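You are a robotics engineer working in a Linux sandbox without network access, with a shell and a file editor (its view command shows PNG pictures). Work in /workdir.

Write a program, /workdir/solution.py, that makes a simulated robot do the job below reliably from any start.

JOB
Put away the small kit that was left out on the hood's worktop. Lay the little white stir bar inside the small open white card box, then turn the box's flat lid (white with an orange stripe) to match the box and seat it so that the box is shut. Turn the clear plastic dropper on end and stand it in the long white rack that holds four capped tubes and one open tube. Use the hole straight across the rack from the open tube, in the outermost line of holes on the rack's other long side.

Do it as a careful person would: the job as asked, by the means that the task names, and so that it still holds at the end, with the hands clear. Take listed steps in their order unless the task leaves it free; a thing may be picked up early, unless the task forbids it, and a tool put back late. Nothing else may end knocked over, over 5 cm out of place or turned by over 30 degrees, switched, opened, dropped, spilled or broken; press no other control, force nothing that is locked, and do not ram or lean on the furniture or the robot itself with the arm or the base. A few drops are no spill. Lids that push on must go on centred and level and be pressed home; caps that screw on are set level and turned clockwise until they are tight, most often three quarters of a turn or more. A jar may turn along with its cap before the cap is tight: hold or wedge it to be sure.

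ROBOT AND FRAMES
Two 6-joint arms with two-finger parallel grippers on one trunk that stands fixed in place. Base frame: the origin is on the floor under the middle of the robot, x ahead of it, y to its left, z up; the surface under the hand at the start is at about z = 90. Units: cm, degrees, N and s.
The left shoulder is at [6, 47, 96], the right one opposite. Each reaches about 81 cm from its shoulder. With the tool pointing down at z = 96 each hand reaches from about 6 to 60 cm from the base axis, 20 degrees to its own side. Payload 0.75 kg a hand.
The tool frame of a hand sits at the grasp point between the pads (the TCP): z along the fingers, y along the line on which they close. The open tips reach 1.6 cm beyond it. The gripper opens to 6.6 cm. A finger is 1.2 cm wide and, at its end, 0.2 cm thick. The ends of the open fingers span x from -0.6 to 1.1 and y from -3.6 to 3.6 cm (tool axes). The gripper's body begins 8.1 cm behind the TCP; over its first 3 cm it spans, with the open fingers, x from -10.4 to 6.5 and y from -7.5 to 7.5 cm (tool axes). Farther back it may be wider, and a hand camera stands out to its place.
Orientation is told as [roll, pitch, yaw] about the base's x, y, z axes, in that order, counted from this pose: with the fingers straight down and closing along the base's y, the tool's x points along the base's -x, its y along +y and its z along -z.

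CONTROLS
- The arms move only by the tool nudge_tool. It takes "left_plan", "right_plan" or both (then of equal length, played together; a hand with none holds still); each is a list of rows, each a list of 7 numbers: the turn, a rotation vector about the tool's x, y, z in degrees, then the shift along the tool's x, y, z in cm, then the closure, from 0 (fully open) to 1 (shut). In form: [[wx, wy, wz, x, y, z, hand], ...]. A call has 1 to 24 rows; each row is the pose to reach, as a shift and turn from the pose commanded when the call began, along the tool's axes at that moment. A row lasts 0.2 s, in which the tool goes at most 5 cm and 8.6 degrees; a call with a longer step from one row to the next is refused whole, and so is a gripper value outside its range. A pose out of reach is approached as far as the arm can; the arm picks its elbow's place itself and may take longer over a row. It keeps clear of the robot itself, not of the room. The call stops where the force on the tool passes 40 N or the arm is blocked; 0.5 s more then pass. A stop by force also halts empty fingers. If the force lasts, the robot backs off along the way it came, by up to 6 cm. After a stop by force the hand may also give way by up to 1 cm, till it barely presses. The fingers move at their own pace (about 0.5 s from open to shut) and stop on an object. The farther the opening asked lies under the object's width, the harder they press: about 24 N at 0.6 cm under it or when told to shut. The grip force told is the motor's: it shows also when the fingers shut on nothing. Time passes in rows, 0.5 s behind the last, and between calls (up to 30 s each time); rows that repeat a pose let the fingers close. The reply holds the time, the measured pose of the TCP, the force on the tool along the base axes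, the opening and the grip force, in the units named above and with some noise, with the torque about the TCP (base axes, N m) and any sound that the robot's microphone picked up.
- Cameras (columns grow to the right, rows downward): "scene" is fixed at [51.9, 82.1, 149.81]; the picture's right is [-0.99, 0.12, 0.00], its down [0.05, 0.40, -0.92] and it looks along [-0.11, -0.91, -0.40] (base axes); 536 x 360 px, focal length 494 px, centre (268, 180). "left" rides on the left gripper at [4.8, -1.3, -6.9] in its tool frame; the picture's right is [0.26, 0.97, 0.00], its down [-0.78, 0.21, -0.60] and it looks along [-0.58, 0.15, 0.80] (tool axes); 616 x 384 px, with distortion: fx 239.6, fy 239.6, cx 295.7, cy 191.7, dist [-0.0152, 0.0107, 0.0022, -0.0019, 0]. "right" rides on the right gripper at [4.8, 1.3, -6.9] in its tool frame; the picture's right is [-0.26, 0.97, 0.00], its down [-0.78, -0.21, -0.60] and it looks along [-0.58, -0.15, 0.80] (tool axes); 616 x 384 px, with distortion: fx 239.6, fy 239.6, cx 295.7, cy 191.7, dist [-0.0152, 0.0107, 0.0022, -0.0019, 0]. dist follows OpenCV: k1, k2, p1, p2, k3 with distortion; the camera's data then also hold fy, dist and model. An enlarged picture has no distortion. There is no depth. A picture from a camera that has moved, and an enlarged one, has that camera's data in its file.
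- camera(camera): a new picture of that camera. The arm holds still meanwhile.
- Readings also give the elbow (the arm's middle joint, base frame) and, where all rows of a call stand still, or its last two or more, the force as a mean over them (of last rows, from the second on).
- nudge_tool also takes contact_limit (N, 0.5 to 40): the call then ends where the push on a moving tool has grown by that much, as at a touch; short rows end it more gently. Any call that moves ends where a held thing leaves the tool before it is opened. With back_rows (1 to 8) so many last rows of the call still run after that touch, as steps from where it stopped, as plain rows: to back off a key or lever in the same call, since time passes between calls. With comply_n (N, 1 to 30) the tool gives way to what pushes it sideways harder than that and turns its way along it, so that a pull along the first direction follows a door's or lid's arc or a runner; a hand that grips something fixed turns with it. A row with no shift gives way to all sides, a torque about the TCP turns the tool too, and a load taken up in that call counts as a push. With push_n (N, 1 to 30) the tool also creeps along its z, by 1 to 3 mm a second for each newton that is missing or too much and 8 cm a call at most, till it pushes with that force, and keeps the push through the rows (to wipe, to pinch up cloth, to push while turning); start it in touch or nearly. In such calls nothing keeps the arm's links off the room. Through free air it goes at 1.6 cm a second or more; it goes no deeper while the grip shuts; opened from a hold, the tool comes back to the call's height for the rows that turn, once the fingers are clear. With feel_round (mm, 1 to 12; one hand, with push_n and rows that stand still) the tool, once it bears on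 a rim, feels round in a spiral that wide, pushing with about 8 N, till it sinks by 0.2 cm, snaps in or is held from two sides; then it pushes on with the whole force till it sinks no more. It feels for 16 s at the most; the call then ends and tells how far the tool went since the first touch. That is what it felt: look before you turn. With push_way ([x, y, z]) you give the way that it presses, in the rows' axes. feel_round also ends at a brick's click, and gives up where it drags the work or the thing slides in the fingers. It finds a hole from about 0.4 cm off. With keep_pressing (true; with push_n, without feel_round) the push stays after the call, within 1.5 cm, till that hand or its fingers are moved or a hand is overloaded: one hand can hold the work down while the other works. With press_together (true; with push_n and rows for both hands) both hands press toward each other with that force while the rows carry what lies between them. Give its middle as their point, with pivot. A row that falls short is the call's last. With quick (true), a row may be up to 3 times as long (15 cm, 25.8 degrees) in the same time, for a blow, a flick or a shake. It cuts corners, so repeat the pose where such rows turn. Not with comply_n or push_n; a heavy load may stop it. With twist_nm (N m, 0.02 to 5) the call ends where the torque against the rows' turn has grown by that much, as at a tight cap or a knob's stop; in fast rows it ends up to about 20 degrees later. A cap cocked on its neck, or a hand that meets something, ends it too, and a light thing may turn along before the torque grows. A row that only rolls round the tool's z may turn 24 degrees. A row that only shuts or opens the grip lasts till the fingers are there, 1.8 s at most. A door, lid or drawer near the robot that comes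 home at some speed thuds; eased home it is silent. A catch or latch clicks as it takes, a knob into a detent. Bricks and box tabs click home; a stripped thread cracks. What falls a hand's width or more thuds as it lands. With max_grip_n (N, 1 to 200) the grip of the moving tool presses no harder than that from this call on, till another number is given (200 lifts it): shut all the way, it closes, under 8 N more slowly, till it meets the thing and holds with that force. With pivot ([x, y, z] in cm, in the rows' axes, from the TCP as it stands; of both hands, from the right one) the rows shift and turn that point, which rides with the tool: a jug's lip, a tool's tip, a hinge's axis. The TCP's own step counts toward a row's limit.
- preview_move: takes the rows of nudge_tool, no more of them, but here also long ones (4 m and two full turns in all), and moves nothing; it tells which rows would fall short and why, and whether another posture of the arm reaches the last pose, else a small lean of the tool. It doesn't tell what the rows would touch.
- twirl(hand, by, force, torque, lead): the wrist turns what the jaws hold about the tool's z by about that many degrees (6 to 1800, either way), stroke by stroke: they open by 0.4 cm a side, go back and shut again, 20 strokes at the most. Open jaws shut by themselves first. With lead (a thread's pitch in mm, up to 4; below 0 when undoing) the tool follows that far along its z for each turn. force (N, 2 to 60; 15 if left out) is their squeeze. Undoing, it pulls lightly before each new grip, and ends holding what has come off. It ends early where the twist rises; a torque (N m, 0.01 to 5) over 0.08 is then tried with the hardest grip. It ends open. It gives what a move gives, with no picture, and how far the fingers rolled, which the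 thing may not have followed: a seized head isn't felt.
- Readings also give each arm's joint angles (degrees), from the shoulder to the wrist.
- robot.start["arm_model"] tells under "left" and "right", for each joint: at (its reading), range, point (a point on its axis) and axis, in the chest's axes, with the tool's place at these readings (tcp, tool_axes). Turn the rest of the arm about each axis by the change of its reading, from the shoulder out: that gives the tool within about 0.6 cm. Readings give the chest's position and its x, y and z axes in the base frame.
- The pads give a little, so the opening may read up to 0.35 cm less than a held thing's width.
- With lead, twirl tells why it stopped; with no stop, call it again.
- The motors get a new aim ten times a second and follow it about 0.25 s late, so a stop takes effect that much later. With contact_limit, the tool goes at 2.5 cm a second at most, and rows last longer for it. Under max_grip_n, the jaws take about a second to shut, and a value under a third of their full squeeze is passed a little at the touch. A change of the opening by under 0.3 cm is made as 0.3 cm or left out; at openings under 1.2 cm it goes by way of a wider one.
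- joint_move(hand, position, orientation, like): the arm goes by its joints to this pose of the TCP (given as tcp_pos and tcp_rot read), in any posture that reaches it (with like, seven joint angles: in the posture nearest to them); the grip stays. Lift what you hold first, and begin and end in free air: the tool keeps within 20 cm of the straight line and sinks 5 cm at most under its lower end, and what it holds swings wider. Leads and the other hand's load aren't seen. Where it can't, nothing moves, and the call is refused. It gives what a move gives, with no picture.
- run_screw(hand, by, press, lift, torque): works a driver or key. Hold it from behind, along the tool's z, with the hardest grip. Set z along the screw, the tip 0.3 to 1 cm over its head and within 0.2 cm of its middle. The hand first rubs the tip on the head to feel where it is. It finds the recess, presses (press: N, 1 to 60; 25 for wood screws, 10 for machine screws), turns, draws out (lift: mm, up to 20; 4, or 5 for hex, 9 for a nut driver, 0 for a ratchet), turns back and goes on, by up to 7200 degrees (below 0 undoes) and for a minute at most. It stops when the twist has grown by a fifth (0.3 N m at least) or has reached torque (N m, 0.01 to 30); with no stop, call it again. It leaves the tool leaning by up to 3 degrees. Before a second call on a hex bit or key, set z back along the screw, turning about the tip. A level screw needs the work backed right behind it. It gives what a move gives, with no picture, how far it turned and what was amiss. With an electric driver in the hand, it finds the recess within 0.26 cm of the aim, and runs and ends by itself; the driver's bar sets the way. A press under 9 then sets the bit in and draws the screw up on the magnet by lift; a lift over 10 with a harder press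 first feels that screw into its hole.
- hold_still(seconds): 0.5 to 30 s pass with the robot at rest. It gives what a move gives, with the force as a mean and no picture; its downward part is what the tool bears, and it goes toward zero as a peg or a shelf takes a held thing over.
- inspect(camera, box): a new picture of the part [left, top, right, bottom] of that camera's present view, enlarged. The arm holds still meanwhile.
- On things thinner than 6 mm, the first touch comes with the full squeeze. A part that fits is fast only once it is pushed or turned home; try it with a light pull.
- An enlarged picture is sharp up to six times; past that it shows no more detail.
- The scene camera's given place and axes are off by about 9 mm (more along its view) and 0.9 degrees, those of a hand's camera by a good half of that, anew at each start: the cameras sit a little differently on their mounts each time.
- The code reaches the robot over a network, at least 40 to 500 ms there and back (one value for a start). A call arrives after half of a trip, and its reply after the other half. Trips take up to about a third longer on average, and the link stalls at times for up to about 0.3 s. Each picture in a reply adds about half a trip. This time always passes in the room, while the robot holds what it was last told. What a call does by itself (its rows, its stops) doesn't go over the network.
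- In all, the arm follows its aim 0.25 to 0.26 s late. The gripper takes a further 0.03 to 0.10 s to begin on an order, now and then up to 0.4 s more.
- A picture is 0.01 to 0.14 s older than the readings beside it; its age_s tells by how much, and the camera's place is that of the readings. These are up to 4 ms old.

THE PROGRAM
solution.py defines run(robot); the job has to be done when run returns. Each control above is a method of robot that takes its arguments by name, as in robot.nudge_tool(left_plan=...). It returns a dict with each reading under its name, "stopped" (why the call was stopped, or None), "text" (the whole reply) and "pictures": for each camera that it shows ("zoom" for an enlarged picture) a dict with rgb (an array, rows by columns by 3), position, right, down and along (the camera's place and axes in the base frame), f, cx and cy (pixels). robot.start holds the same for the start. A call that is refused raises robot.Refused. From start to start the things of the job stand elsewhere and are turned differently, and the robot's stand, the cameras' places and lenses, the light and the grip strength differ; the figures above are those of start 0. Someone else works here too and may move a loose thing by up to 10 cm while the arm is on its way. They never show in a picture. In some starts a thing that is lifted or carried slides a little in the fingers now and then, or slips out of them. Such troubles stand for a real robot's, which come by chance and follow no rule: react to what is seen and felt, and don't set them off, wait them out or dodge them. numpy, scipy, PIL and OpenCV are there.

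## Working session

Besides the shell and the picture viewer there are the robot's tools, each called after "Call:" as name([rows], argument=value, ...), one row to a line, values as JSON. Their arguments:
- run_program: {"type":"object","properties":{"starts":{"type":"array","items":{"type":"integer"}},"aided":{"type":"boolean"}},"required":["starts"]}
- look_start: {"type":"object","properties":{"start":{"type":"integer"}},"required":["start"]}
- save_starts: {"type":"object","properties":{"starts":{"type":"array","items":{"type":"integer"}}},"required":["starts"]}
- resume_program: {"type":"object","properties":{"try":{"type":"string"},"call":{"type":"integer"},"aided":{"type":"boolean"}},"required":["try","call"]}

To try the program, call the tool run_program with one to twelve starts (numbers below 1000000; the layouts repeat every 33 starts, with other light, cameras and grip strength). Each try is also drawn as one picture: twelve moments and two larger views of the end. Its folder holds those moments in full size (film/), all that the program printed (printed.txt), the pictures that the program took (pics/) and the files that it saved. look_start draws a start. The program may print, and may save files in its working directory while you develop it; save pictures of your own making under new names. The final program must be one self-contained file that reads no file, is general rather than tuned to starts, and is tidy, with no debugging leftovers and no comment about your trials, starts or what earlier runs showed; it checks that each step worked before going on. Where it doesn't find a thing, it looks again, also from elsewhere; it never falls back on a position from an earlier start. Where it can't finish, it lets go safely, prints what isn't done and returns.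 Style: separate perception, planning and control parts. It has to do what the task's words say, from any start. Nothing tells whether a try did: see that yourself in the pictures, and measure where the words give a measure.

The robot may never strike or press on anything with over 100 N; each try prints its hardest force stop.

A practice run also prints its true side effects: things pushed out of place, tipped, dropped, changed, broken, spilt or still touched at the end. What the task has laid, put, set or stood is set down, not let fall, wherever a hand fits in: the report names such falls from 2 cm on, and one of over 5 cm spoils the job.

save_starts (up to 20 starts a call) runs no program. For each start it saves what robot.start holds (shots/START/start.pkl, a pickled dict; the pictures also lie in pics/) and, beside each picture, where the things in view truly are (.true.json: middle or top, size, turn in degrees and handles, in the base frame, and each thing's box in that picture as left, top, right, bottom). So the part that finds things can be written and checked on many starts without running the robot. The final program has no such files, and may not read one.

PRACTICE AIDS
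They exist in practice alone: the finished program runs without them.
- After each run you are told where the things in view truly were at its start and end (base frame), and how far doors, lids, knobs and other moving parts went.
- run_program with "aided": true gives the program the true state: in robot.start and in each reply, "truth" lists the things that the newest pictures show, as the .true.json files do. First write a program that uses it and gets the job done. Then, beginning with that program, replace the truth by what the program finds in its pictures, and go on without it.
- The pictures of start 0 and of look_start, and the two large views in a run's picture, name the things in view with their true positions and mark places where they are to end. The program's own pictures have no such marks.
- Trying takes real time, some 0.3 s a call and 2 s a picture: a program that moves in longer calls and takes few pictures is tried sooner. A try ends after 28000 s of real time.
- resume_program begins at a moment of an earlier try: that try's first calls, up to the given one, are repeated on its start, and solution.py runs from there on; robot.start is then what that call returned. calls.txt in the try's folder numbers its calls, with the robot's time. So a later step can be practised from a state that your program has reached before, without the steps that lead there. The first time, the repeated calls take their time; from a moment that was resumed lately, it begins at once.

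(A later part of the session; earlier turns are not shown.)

View /workdir/tmp/a.png

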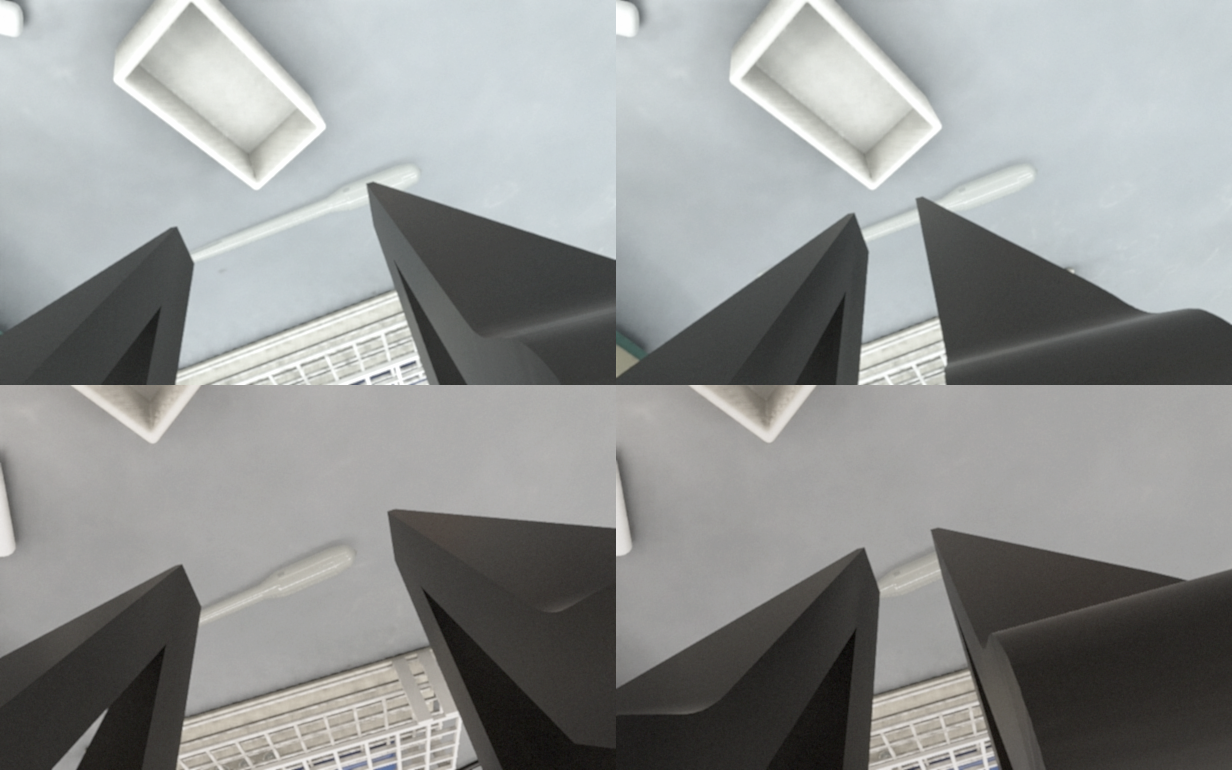

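```bash
cd /workdir; ls -la . src dev runs tmp | head -150; cat src/p0_head.py src/p1_geometry.py
```

```text
.:
total 40
drwxr-xr-x  9 agent agent 4096 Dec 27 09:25 .
drwxr-xr-x 22 root  root  4096 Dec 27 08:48 ..
drwxr-xr-x  3 agent agent 4096 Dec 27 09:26 dev
drwxr-xr-x  2 agent agent 4096 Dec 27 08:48 pics
drwxr-xr-x  7 agent agent 4096 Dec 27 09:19 runs
drwxr-xr-x 34 agent agent 4096 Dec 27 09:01 shots
-rw-r--r--  1 agent agent 2010 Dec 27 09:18 solution.py
drwxr-xr-x  2 agent agent 4096 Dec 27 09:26 src
drwxr-xr-x  3 agent agent 4096 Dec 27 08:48 start0
drwxr-xr-x  2 agent agent 4096 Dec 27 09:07 tmp

dev:
total 88
drwxr-xr-x 3 agent agent 4096 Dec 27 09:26 .
drwxr-xr-x 9 agent agent 4096 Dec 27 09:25 ..
drwxr-xr-x 2 agent agent 4096 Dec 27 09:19 __pycache__
-rw-r--r-- 1 agent agent  431 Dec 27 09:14 an1.py
-rw-r--r-- 1 agent agent 2941 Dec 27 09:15 an2.py
-rw-r--r-- 1 agent agent  241 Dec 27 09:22 an3.py
-rw-r--r-- 1 agent agent  379 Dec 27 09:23 an4.py
-rw-r--r-- 1 agent agent 1110 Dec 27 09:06 common.py
-rw-r--r-- 1 agent agent  407 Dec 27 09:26 fing.py
-rw-r--r-- 1 agent agent 1159 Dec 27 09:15 geo1.py
-rw-r--r-- 1 agent agent 2753 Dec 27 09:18 kin0.py
-rw-r--r-- 1 agent agent  344 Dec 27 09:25 lib.py
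-rw-r--r-- 1 agent agent  925 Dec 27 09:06 map.py
-rw-r--r-- 1 agent agent  305 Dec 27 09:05 mm.py
-rw-r--r-- 1 agent agent  233 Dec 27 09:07 model.py
-rw-r--r-- 1 agent agent  828 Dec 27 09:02 mont.py
-rw-r--r-- 1 agent agent 1193 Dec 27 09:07 ovl.py
-rw-r--r-- 1 agent agent 2420 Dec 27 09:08 rob.py
-rw-r--r-- 1 agent agent 1572 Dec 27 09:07 scenecal.py
-rw-r--r-- 1 agent agent 5230 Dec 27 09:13 sfm.py
-rw-r--r-- 1 agent agent  778 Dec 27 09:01 summ.py

runs:
total 28
drwxr-xr-x 7 agent agent 4096 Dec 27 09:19 .
drwxr-xr-x 9 agent agent 4096 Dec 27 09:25 ..
drwxr-xr-x 4 agent agent 4096 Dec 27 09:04 003_start4
drwxr-xr-x 4 agent agent 4096 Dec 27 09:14 004_start0
drwxr-xr-x 4 agent agent 4096 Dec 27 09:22 005_start12
drwxr-xr-x 4 agent agent 4096 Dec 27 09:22 005_start15
drwxr-xr-x 4 agent agent 4096 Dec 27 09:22 005_start6

src:
total 32
drwxr-xr-x 2 agent agent  4096 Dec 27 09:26 .
drwxr-xr-x 9 agent agent  4096 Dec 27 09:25 ..
-rw-r--r-- 1 agent agent   106 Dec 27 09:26 p0_head.py
-rw-r--r-- 1 agent agent  6194 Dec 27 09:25 p1_geometry.py
-rw-r--r-- 1 agent agent 10699 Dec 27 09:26 p2_picture.py

tmp:
total 23196
drwxr-xr-x 2 agent agent    4096 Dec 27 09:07 .
drwxr-xr-x 9 agent agent    4096 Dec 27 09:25 ..
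-rw-r--r-- 1 agent agent 1104768 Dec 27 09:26 a.png
-rw-r--r-- 1 agent agent 4358094 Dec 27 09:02 m_right_0.png
-rw-r--r-- 1 agent agent 4272971 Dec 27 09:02 m_right_1.png
-rw-r--r-- 1 agent agent 2915835 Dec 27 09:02 m_right_2.png
-rw-r--r-- 1 agent agent 4204711 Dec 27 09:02 m_scene_0.png
-rw-r--r-- 1 agent agent 4071331 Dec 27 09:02 m_scene_1.png
-rw-r--r-- 1 agent agent 2802223 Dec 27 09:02 m_scene_2.png
-rw-r--r-- 1 agent agent    2682 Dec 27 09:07 scenecal.pkl
from typing import NamedTuple

import cv2
import numpy as np
from scipy.spatial.transform import Rotation
# ----------------------------------------------------------------------------------------------
# Geometry (cm and degrees; poses are 4 x 4 matrices, and most functions take stacks of them)
# ----------------------------------------------------------------------------------------------

UP = np.array([0.0, 0.0, 1.0])


def unit(v):
    v = np.asarray(v, float)
    return v / np.maximum(np.linalg.norm(v, axis=-1, keepdims=True), 1e-9)


def pose(rotation=None, position=(0.0, 0.0, 0.0)):
    rotation = np.eye(3) if rotation is None else np.asarray(rotation, float)
    position = np.asarray(position, float)
    out = np.zeros(np.broadcast_shapes(rotation.shape[:-2], position.shape[:-1]) + (4, 4))
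    out[..., :3, :3], out[..., :3, 3], out[..., 3, 3] = rotation, position, 1.0
    return out


def turn(axis, angle):
    """Rotation about the x (0), y (1) or z (2) axis."""
    angle = np.radians(angle)
    out = np.zeros(np.shape(angle) + (3, 3))
    i, j = (axis + 1) % 3, (axis + 2) % 3
    out[..., axis, axis] = 1.0
    out[..., i, i] = out[..., j, j] = np.cos(angle)
    out[..., j, i] = np.sin(angle)
    out[..., i, j] = -np.sin(angle)
    return out


def from_rotvec(vector):
    vector = np.asarray(vector, float)
    matrices = Rotation.from_rotvec(np.radians(vector).reshape(-1, 3)).as_matrix()
    return matrices.reshape(vector.shape[:-1] + (3, 3))


def to_rotvec(rotation):
    vectors = Rotation.from_matrix(np.reshape(rotation, (-1, 3, 3))).as_rotvec()
    return np.degrees(vectors).reshape(np.shape(rotation)[:-2] + (3,))


def inverse(T):
    back = np.swapaxes(T[..., :3, :3], -1, -2)
    return pose(back, -(back @ T[..., :3, 3:])[..., 0])


def apply(T, points):
    return np.asarray(points, float) @ np.swapaxes(T[..., :3, :3], -1, -2) + (
        T[..., None, :3, 3] if T.ndim > 2 else T[:3, 3])


def displaced(T, twist):
    """T shifted by twist[:3] and turned about its own origin by twist[3:], in base axes."""
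    twist = np.asarray(twist, float)
    return pose(from_rotvec(twist[..., 3:]) @ T[..., :3, :3], T[..., :3, 3] + twist[..., :3])


def shifted(T, shift):
    return pose(T[..., :3, :3], T[..., :3, 3] + shift)


def difference(A, B):
    """The twist that displaces B to A."""
    rotation = A[..., :3, :3] @ np.swapaxes(B[..., :3, :3], -1, -2)
    return np.concatenate([A[..., :3, 3] - B[..., :3, 3], to_rotvec(rotation)], -1)


def heading(vector):
    return np.degrees(np.arctan2(vector[..., 1], vector[..., 0]))


def wrap(angle, period=360.0):
    return (angle + period / 2) % period - period / 2


def grid(*ranges):
    """All combinations of the given values, one to a row."""
    return np.stack(np.meshgrid(*ranges, indexing="ij"), -1).reshape(-1, len(ranges)).astype(float)


class Kinematics:
    """One arm: waist, shoulder, elbow and a spherical wrist, with the right arm's signs."""

    JOINTS = [0, 1, 3, 4, 5, 6]

    def __init__(self, start, side):
        model = start["arm_model"][side]
        at, point, axis, limits = (np.array(model[key], float)[self.JOINTS]
                                   for key in ("at", "point", "axis", "range"))
        upper, fore, hand = point[2] - point[1], point[4] - point[2], model["tcp"] - point[4]
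        self.side = side
        self.shoulder = point[1] + np.round(start["chest position"], 1)
        self.lengths = np.linalg.norm([upper, fore, hand], axis=1)
        self.signs = np.sign([axis[0, 2], 1, 1, axis[3] @ fore, 1, axis[5] @ hand])
        self.limits = np.sort(limits * self.signs[:, None], axis=1)
        outward = turn(2, at[0] * self.signs[0])[:, 0]
        self.crank = np.degrees(np.arctan2(upper @ outward, upper[2])) - at[1]

    def joints(self, reading):
        return np.array(reading[self.side + "_joint angles"], float)[self.JOINTS] * self.signs

    def chain(self, q):
        """The elbow's place, the forearm's pose at the wrist, and the tool's pose."""
        q = np.asarray(q, float)
        waist = turn(2, q[..., 0])
        elbow = self.shoulder + self.lengths[0] * (waist @ turn(1, q[..., 1] + self.crank))[..., 2]
        fore = waist @ turn(1, q[..., 1] + q[..., 2]) @ turn(2, q[..., 3])
        wrist = elbow + self.lengths[1] * fore[..., 2]
        tool = fore @ turn(1, q[..., 4]) @ turn(2, q[..., 5])
        return elbow, pose(fore, wrist), pose(tool, wrist + self.lengths[2] * tool[..., 2])

    def forward(self, q):
        return self.chain(q)[2]

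    def solve(self, T, flip=False):
        """Joint angles, elbow up, for tool poses; NaN where they are out of reach."""
        upper, fore, hand = self.lengths
        wrist = T[..., :3, 3] - hand * T[..., :3, 2] - self.shoulder
        cosine = ((wrist ** 2).sum(-1) - upper ** 2 - fore ** 2) / (2 * upper * fore)
        bend = np.arccos(np.where(abs(cosine) < 1, cosine, np.nan))
        lean = (np.arctan2(np.hypot(wrist[..., 0], wrist[..., 1]), wrist[..., 2])
                - np.arctan2(fore * np.sin(bend), upper + fore * np.cos(bend)))
        q = [heading(wrist), np.degrees(lean) - self.crank, np.degrees(bend) + self.crank]
        M = np.swapaxes(turn(2, q[0]) @ turn(1, q[1] + q[2]), -1, -2) @ T[..., :3, :3]
        s = -1.0 if flip else 1.0
        q += [np.degrees(np.arctan2(s * M[..., 1, 2], s * M[..., 0, 2])),
              s * np.degrees(np.arccos(np.clip(M[..., 2, 2], -1, 1))),
              np.degrees(np.arctan2(s * M[..., 2, 1], -s * M[..., 2, 0]))]
        return np.stack(q, -1)

    def gravity(self, q):
        """The links' weight as a torque on each joint (N m, roughly)."""
        elbow, fore, tool = self.chain(q)
        wrist = fore[..., :3, 3]
        side = turn(2, np.asarray(q)[..., 0])[..., 1]
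        weights = [(8.0, (self.shoulder + elbow) / 2), (7.5, (elbow + wrist) / 2),
                   (9.0, (wrist + tool[..., :3, 3]) / 2)]
        joints = [(self.shoulder, side, 0), (elbow, side, 1),
                  (wrist, fore[..., :3, 2], 2), (wrist, fore[..., :3, 1], 2)]
        torques = [sum((np.cross(at - origin, -w * UP) * axis).sum(-1) for w, at in weights[first:])
                   for origin, axis, first in joints]
        none = np.zeros_like(torques[0])
        return np.stack([none, *torques, none], -1) / 100
```

```bash
cd /workdir; cat src/p2_picture.py; cat dev/lib.py dev/common.py dev/rob.py dev/kin0.py; cat solution.py
```

```text
# ----------------------------------------------------------------------------------------------
# Perception 1: pictures, and straight edges in them
# ----------------------------------------------------------------------------------------------

class Picture:
    """One picture with its lens. `told` is the camera's pose as read, `pose` the best estimate."""

    def __init__(self, data, joints=None):
        self.rgb = data["rgb"].astype(np.float32)
        self.height, self.width = self.rgb.shape[:2]
        self.focal = np.array([data["f"], data.get("fy", data["f"])], float)
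        self.centre = np.array([data["cx"], data["cy"]], float) - 0.5
        self.distortion = np.array(data.get("dist", np.zeros(5)), float)
        axes = np.stack([data["right"], data["down"], data["along"]], 1)
        self.told = pose(Rotation.from_matrix(axes).as_matrix(), data["position"])
        self.pose = self.told
        self.joints = joints
        self.channels = {}
        dark = (self.channel("bright") < 0.4 * np.percentile(self.channel("bright"), 80))
        dark &= np.ptp(self.rgb, axis=2) < 40
        self.dark = cv2.morphologyEx(dark.astype(np.uint8), cv2.MORPH_OPEN, np.ones((3, 3)))
        self.free = 1.0 - cv2.dilate(self.dark, np.ones((5, 5))).astype(np.float32)

    @property
    def eye(self):
        return self.pose[:3, 3]

    def channel(self, name):
        if name not in self.channels:
            r, g, b = cv2.split(cv2.GaussianBlur(self.rgb, (0, 0), 0.7))
            self.channels[name] = {
                "bright": lambda: (r + g + b) / 3,
                "warm": lambda: (r + g) / 2 - b,
                "pale": lambda: (r + g + b) / 3 + 2 * ((r + g) / 2 - b),
                "orange": lambda: np.minimum(r - b, 2.5 * (g - b)),
                "red": lambda: r - np.maximum(g, b),
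                "blue": lambda: b - np.maximum(r, g),
                "cyan": lambda: np.minimum(g, b) - r,
            }[name]()
        return self.channels[name]

    def plane(self, points):
        """Points of the room on the camera's ideal image plane."""
        local = (np.asarray(points, float) - self.eye) @ self.pose[:3, :3]
        return local[..., :2] / np.where(local[..., 2:] > 0.5, local[..., 2:], np.nan)

    def pixel(self, plane):
        k1, k2, p1, p2, k3 = self.distortion
        x, y = plane[..., 0], plane[..., 1]
        r2 = x * x + y * y
        gain = 1 + r2 * (k1 + r2 * (k2 + r2 * k3))
        bent = np.stack([x * gain + 2 * p1 * x * y + p2 * (r2 + 2 * x * x),
                         y * gain + p1 * (r2 + 2 * y * y) + 2 * p2 * x * y], -1)
        return np.nan_to_num(np.where(r2[..., None] < 4, bent * self.focal + self.centre, np.nan),
                             nan=-1e3)

    def unbend(self, pixels):
        lens = np.array([[self.focal[0], 0, self.centre[0]], [0, self.focal[1], self.centre[1]],
                         [0, 0, 1]])
        pixels = np.asarray(pixels, float)
        return cv2.undistortPoints(pixels.reshape(-1, 1, 2), lens,
                                   self.distortion).reshape(pixels.shape)

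    def project(self, points):
        return self.pixel(self.plane(points))

    def rays(self, plane):
        return unit(np.concatenate([plane, np.ones_like(plane[..., :1])], -1) @ self.pose[:3, :3].T)

    def at_height(self, pixels, height):
        """Where the pixels' rays meet a level plane; NaN for those that do not go down."""
        rays = self.rays(self.unbend(pixels))
        fall = np.where(rays[..., 2:] < -0.05, rays[..., 2:], np.nan)
        return self.eye + rays * (height - self.eye[2]) / fall

    def scale(self, points):
        """Pixels to the cm at these points."""
        depth = (np.asarray(points, float) - self.eye) @ self.pose[:3, 2]
        return self.focal[0] / np.maximum(depth, 0.5)

    def sample(self, image, pixels, outside=None):
        flat = np.reshape(pixels, (-1, 2)).astype(np.float32)
        count = len(flat)
        flat = np.resize(flat, (-(-count // 1024), 1024, 2))
        border = cv2.BORDER_REPLICATE if outside is None else cv2.BORDER_CONSTANT
        values = cv2.remap(image, flat, None, cv2.INTER_LINEAR, borderMode=border,
                           borderValue=outside or 0)
        return values.ravel()[:count].reshape(np.shape(pixels)[:-1])

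    def shows(self, points):
        """Which points lie inside the picture and not behind the dark parts of the robot."""
        return self.sample(self.free, self.project(points), outside=0) > 0.99


class Edge(NamedTuple):
    """A straight edge of a model: the channel falls from `inside` of it to `outside`."""
    start: np.ndarray
    end: np.ndarray
    outward: np.ndarray
    channel: str = "bright"
    slack: float = 0.02
    ridge: float = 0.0

    def moved(self, T):
        return self._replace(start=apply(T, self.start), end=apply(T, self.end),
                             outward=T[:3, :3] @ self.outward)


class Marks(NamedTuple):
    """Measurements: each point is seen on the image line through `seen` across `normal`."""
    points: np.ndarray
    seen: np.ndarray
    normal: np.ndarray
    sigma: np.ndarray

    @staticmethod
    def join(parts):
        empty = Marks(np.zeros((0, 3)), np.zeros((0, 2)), np.zeros((0, 2)), np.zeros(0))
        return Marks(*map(np.concatenate, zip(empty, *parts)))

    def moved(self, T):
        return self._replace(points=apply(T, self.points))

    def residuals(self, camera, T):
        """Misfit in sigmas, and its derivative by a twist of the thing about its origin."""
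        world = apply(T, self.points)
        local = (world - camera[:3, 3]) @ camera[:3, :3]
        plane = local[:, :2] / local[:, 2:]
        slope = np.c_[self.normal, -(self.normal * plane).sum(1)] / local[:, 2:]
        slope = slope @ camera[:3, :3].T / self.sigma[:, None]
        misfit = ((plane - self.seen) * self.normal).sum(1) / self.sigma
        return misfit, np.c_[slope, np.radians(np.cross(world - T[:3, 3], slope))]


def edge_samples(picture, edge, count):
    """Points along an edge, their places on the image plane, and its outward normal there."""
    points = edge.start + np.linspace(0.06, 0.94, count)[:, None] * (edge.end - edge.start)
    plane = picture.plane(points)
    along = unit(plane[-1] - plane[0])
    normal = np.array([along[1], -along[0]])
    middle = points[count // 2]
    outward = picture.plane(middle + 0.05 * edge.outward) - picture.plane(middle)
    return points, plane, normal * (1.0 if normal @ outward >= 0 else -1.0)


def measure_edge(picture, edge, reach, hidden=None, masked=True):
    """Find an edge within `reach` pixels of where it is expected: (Marks, contrast) or None."""
    count, step, focal = 24, 0.5, picture.focal[0]
    points, plane, normal = edge_samples(picture, edge, count)
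    if not np.isfinite(plane).all() or np.linalg.norm(plane[-1] - plane[0]) * focal < 4:
        return None
    scale = picture.scale(points).mean()
    arm = max(2, round(edge.ridge * scale / step)) if edge.ridge else 2
    span = int(np.ceil(reach / step)) + 1
    offsets = np.arange(-span - arm, span + arm + 1) * step
    across = plane[:, None] + offsets[:, None] / focal * normal
    spacing = (plane[1] - plane[0]) / 3
    pixels = picture.pixel(across + np.arange(-1, 2)[:, None, None, None] * spacing)
    profile = picture.sample(picture.channel(edge.channel), pixels).mean(0)
    before, here, after = profile[:, :-2 * arm], profile[:, arm:-arm], profile[:, 2 * arm:]
    response = here - (before + after) / 2 if edge.ridge else before - after
    mask = picture.free if masked else np.ones_like(picture.free)
    usable = picture.sample(mask, pixels[1][:, arm:-arm], outside=0) > 0.99
    if hidden is not None:
        usable &= ~hidden(points)[:, None]
    if usable.any(1).sum() < 6:
        return None
    response = np.where(usable, response, 0.0)

    # The line with the most support, then each sample's own peak beside that line.
    where = np.linspace(0, 1, count)
    ends = grid(np.arange(1, 2 * span), np.arange(1, 2 * span))
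    ends = ends[abs(ends[:, 0] - ends[:, 1]) <= max(4, span)]
    lines = np.rint(ends[:, :1] + (ends[:, 1:] - ends[:, :1]) * where).astype(int)
    support = np.sqrt(np.maximum(response, 0))[np.arange(count), lines].sum(1)
    line = lines[np.argmax(support * (1 - 0.15 * ((ends - span) ** 2).mean(1) / span ** 2))]
    rows = np.arange(count)[:, None]
    near = np.clip(line[:, None] + np.arange(-2, 3), 1, 2 * span - 1)
    peak = near[rows[:, 0], response[rows, near].argmax(1)]
    low, top, high = response[rows, peak[:, None] + np.arange(-1, 2)].T
    good = usable[rows, peak[:, None] + np.arange(-1, 2)].all(1)
    good &= (top >= np.maximum(low, high)) & (top > 1.5)
    if good.sum() < 6:
        return None
    good &= top > 0.3 * np.median(top[good])
    found = (peak - span + 0.5 * (low - high) / np.minimum(low - 2 * top + high, -1e-3)) * step
    basis = np.c_[np.ones(count), (plane - plane[0]) @ unit(plane[-1] - plane[0]) * focal]
    for limit in (1.0, 0.7, 0.7):
        if good.sum() < max(6, 0.45 * usable.any(1).sum()):
            return None
        fitted = basis @ np.linalg.lstsq(basis[good], found[good], rcond=None)[0]
        good &= abs(found - fitted) < limit
    if good.sum() < 5:
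        return None
    kept = np.flatnonzero(good)
    kept = kept[[len(kept) // 8, -1 - len(kept) // 8]]
    scatter = np.std((found - fitted)[good])
    sigma = np.hypot(np.hypot(0.12, 0.5 * scatter), edge.slack * scale) / focal
    marks = Marks(points[kept], plane[kept] + fitted[kept, None] / focal * normal,
                  np.tile(normal, (2, 1)), np.full(2, sigma))
    return marks, float(np.median(top[good]))


def blobs(picture, channel, level, least):
    """Connected patches of a colour, each as an array of pixels."""
    mask = (picture.channel(channel) > level).astype(np.uint8)
    count, labels, stats, _ = cv2.connectedComponentsWithStats(mask)
    return [np.argwhere(labels == i)[:, ::-1].astype(float)
            for i in range(1, count) if stats[i, cv2.CC_STAT_AREA] >= least]


def fit_pose(marks, camera, T, sigma, axes=np.eye(3)):
    """The pose near T that suits the marks; `sigma` says how free it is along and about `axes`."""
    freedom = np.kron(np.eye(2), axes) * np.asarray(sigma, float)
    x = np.zeros(6)
    for soft in (20.0, 8.0, 3.0, 2.0, 2.0):
        misfit, slope = marks.residuals(camera, displaced(T, freedom @ x))
        slope = slope @ freedom
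        weight = 1 / (1 + (misfit / soft) ** 2)
        x -= np.linalg.solve(slope.T @ (slope * weight[:, None]) + np.eye(6),
                             slope.T @ (misfit * weight) + x)
    return displaced(T, freedom @ x)
import glob, pickle, os, sys, json, time
sys.path.insert(0,'/workdir/dev')
for _f in sorted(glob.glob('/workdir/src/p*.py')):
    exec(compile(open(_f).read(),_f,'exec'),globals())
np.set_printoptions(suppress=True,linewidth=170,precision=2)
from mont import mont
def loadlog(run): return pickle.load(open(f'/workdir/runs/{run}/log.pkl','rb'))
import pickle, json, numpy as np, os, cv2
from mont import mont
IDS=[i for i in range(33) if os.path.exists(f'/workdir/shots/{i}')]
def load(i):
    s=pickle.load(open(f'/workdir/shots/{i}/start.pkl','rb'))
    T={}
    for c in ['scene','right','left']:
        for t in json.load(open(f'/workdir/shots/{i}/pics/000_{c}.true.json'))['things']:
            T.setdefault(t['name'],t)
    off=np.array(T['sample rack front hole']['top'])-[65.2,-16.5,90.5]
    return s,T,np.round(off,1)
def proj(p,X):
    d=np.asarray(X,float)-p['position']
    z=d@p['along']; x=(d@p['right'])/z; y=(d@p['down'])/z
    if 'dist' in p:
        k1,k2,p1,p2,k3=p['dist']; r2=x*x+y*y; g=1+r2*(k1+r2*(k2+r2*k3))
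        x,y=x*g+2*p1*x*y+p2*(r2+2*x*x), y*g+p1*(r2+2*y*y)+2*p2*x*y
    u=p['cx']+p['f']*x; v=p['cy']+p.get('fy',p['f'])*y
    return np.stack([np.where(z>0,u,-1e4),np.where(z>0,v,-1e4)],-1)
def warp(p,X):
    uv=proj(p,X).astype(np.float32)-0.5
    im=cv2.remap(p['rgb'],uv[...,0],uv[...,1],cv2.INTER_LINEAR)
    h,w=p['rgb'].shape[:2]
    ok=(uv[...,0]>0)&(uv[...,0]<w-1)&(uv[...,1]>0)&(uv[...,1]<h-1)
    return im,ok
import numpy as np, pickle, os, time
from scipy.spatial.transform import Rotation as Ro
R0=np.diag([-1.,1,-1])
def rpy2R(r): return Ro.from_euler('xyz',r,degrees=True).as_matrix()@R0
def rv(v): return Ro.from_rotvec(np.radians(v)).as_matrix()
def lg(R): return np.degrees(Ro.from_matrix(R).as_rotvec())
J=[0,1,3,4,5,6]
class Kin:
    def __init__(s,start,h):
        m=start['arm_model'][h]; c=np.array(start['chest position'])
        s.at=np.array(m['at'])[J]; s.P=np.array(m['point'])[J]+c; A=np.array(m['axis'])[J]
        s.A=A/np.linalg.norm(A,axis=1)[:,None]; s.rng=np.array(m['range'])[J]
        s.p=np.array(m['tcp'])+c; s.R=Ro.from_matrix(np.array(m['tool_axes']).T).as_matrix()
    def fk(s,q,full=False):
        R=np.eye(3); t=np.zeros(3); P=[];A=[]
        for i in range(6):
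            P.append(R@s.P[i]+t); A.append(R@s.A[i])
            r=rv(s.A[i]*(q[i]-s.at[i]))
            t=t+R@(s.P[i]-r@s.P[i]); R=R@r
        if full: return R@s.R,R@s.p+t,np.array(P),np.array(A)
        return R@s.R,R@s.p+t
class Log:
    def __init__(s,robot): s.r=robot; s.log=[('start',{},robot.start)]; s.last=robot.start; s.Refused=robot.Refused; s.start=robot.start
    def __getattr__(s,n):
        def f(**k):
            r=getattr(s.r,n)(**k); s.log.append((n,k,r))
            if 't' in r: s.last=r
            return r
        return f
    def save(s): pickle.dump(s.log,open('log.pkl','wb'))
class Arm:
    def __init__(s,rob,h):
        s.rob=rob; s.h=h; s.R,s.p=s.meas(); s.g=0
    def meas(s): l=s.rob.last; return rpy2R(l[s.h+'_tcp_rot']),np.array(l[s.h+'_tcp_pos'])
    def go(s,R,p,g=None,step=3.,rstep=7.,hold=1,**k):
        if g is not None: s.g=g
        p=np.array(p,float)
        while True:
            w=lg(s.R.T@R); d=s.R.T@(p-s.p)
            n=max(1,int(np.ceil(max(np.linalg.norm(w)/rstep,np.linalg.norm(d)/step))))
            m=min(n,24-hold)
            rows=[[*(w*i/n),*(d*i/n),s.g] for i in range(1,m+1)]
            rows+=[rows[-1]]*hold
            r=s.rob.nudge_tool(**{s.h+'_plan':[[float(x) for x in a] for a in rows]},**k)
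            s.p=s.p+s.R@(d*m/n); s.R=s.R@rv(w*m/n)
            if r['stopped']:
                print('STOP',r['stopped']); s.R,s.p=s.meas(); return r
            if m==n: break
        Rm,pm=s.meas()
        print('go',np.round(p,2),'err',np.round(pm-p,2),np.round(lg(Rm@R.T),2),'q',r[s.h+'_joint angles'],'F',r[s.h+'_force'],r[s.h+'_width'])
        return r
from rob import *
def Rz(a):
    a=np.radians(a); c,s=np.cos(a),np.sin(a); return np.array([[c,-s,0],[s,c,0],[0,0,1]])
def Ry(a):
    a=np.radians(a); c,s=np.cos(a),np.sin(a); return np.array([[c,0,s],[0,1,0],[-s,0,c]])
L1,L2,L3,E0=30.585,30.,19.974,11.227
class K0:
    def __init__(s,h): s.h=h; s.S=np.array([6,-47. if h=='right' else 47,96]); s.sg=np.ones(6) if h=='right' else np.array([-1,1,1,-1,1,-1.])
    def q(s,r): return np.array(r[s.h+'_joint angles'])[J]*s.sg
    def fk(s,q,full=False):
        A=Rz(q[0]); e=s.S+A@Ry(q[1]+E0)[:,2]*L1; B=A@Ry(q[1]+q[2]); w=e+B[:,2]*L2
        C=B@Rz(q[3]); R=C@Ry(q[4])@Rz(q[5]); p=w+R[:,2]*L3
        if full: return R,p,np.array([s.S,s.S,e,w,w,w]),np.array([[0,0,1],A[:,1],A[:,1],B[:,2],C[:,1],R[:,2]])
        return R,p
    def ik(s,R,p,near):
        w=p-R[:,2]*L3-s.S; q1=np.degrees(np.arctan2(w[1],w[0])); r=np.hypot(*w[:2]); d=np.linalg.norm(w)
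        c=(d*d-L1*L1-L2*L2)/(2*L1*L2)
        if c>1: return None
        b=np.arccos(c); a=np.arctan2(r,w[2])-np.arctan2(L2*np.sin(b),L1+L2*np.cos(b))
        q2=np.degrees(a)-E0; q3=np.degrees(b)+E0; M=(Rz(q1)@Ry(q2+q3)).T@R
        q5=np.degrees(np.arccos(M[2,2])); q4=np.degrees(np.arctan2(M[1,2],M[0,2])); q6=np.degrees(np.arctan2(M[2,1],-M[2,0]))
        c=[np.array([q1,q2,q3,q4,q5,q6]),np.array([q1,q2,q3,(q4+360)%360-180,-q5,(q6+360)%360-180])]
        return min(c,key=lambda q:abs(q-near).sum())
class JArm(Arm):
    def __init__(s,rob,h):
        super().__init__(rob,h); s.K=K0(h); s.qc=s.K.ik(s.R,s.p,s.K.q(rob.last)); s.rec=[]
    def jgo(s,q,g=None,hold=1,step=3,rstep=7,**k):
        if g is not None: s.g=g
        n=1
        while True:
            P=[s.K.fk(s.qc+(q-s.qc)*i/n) for i in range(n+1)]
            if all(np.linalg.norm(a[1]-b[1])<step and np.linalg.norm(lg(a[0].T@b[0]))<rstep for a,b in zip(P,P[1:])): break
            n+=1
        P=P[1:]+[P[-1]]*hold
        for i in range(0,len(P),24):
            rows=[[float(x) for x in(*lg(s.R.T@R),*(s.R.T@(p-s.p)),s.g)] for R,p in P[i:i+24]]
            r=s.rob.nudge_tool(**{s.h+'_plan':rows},**k); s.R,s.p=P[i:i+24][-1]
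            if r['stopped'] or 'reach' in r['text']: print('!!',r['stopped'],r['text'].split('elbow')[-1])
        dq=q-s.qc; s.qc=q.copy(); qm=s.K.q(r)
        R,p,Pp,A=s.K.fk(qm,True); F=np.array(r.get(s.h+'_mean force',r[s.h+'_force'])); T=np.array(r[s.h+'_wrist_torque'])
        tau=np.array([A[j]@(np.cross((p-Pp[j])/100,F)+T) for j in range(6)])
        s.rec.append(dict(qc=q.copy(),qm=qm,dq=dq,tau=tau,meas=s.meas(),i=len(s.rob.log)-1))
        return r
    def pgo(s,R,p,**k):
        q=s.K.ik(R,np.array(p,float),s.qc)
        if q is None or q[4]>122 or q[2]<20 or abs(q[5])>170: print('skip',p,q); return None
        return s.jgo(q,**k)
import sys; sys.path.insert(0,'/workdir/dev')
from kin0 import *
from common import proj
def run(robot):
    rob=Log(robot); a=JArm(rob,'right')
    T={t['name']:t for t in robot.start['truth']}
    off=np.array(T['sample rack front hole']['top'])-[65.2,-16.5,90.5]
    sc=robot.start['pictures']['scene']
    def go(p,r,pic=True):
        if a.pgo(rpy2R(r),np.array(p)+off,hold=2) and pic: rob.camera(camera='right')
    def szoom(X,w):
        u,v=proj(sc,X); u=np.clip(u,w,536-w); v=np.clip(v,w*2/3,360-w*2/3)
        rob.inspect(camera='scene',box=[int(u-w),int(v-w*2/3),int(u+w),int(v+w*2/3)])
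    try:
        go([40,-16,110],[0,-15,15])
        for p,r in [([45,-13,106],[10,-15,0]),([45,-13,101],[10,-15,0]),([47,-11,103],[15,-15,45]),([47,-10,103],[20,-15,80]),([47,-10,103],[15,-15,-40]),([47,-10,103],[15,-15,-70]),([47,-12,104],[0,-30,0]),([48,-8,104],[35,-10,0]),([55,-12,106],[10,-35,0]),([58,-12,107],[10,-22,0]),([42,-13,104],[0,0,0]),([45,-12,104],[10,-15,0])]:
            go(p,r)
        rob.inspect(camera='right',box=[150,60,450,250])
        rob.inspect(camera='right',box=[240,60,360,135])
        rob.inspect(camera='right',box=[200,200,440,350])
        for g in [0.4,0.8,0]:
            a.jgo(a.qc,g,hold=4); rob.inspect(camera='right',box=[150,60,450,250]); rob.camera(camera='right')
        q0=a.qc.copy(); rng=np.random.default_rng(0)
        for d in [1,2,3,3.2,3.4,3.5,3.6,3,2,1,0.5,0,-.2,-.4,-.5,-.6,-2,0]:
            a.jgo(q0+d*np.array([.5,-.6,1,1,1,1]),hold=2)
        for i in range(14):
            a.jgo(q0+rng.normal(size=6)*[1,2,3,4,4,5],hold=2)
        if sc['position'][0]>60:
            P=np.array([47,-10,108])+off; v=sc['position']-P; v/=np.linalg.norm(v)
            z=np.cross(v,np.cross([0,0,-1],v)); z/=np.linalg.norm(z)
            R=np.stack([-v,np.cross(z,-v),z],1)
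            for roll in (0,90):
                a.pgo(R@Rz(roll),P,g=0.5,hold=3); szoom(P-z*8,100); szoom(P-z*2,48)
    finally:
        rob.save(); pickle.dump(a.rec,open('rec.pkl','wb'))
```

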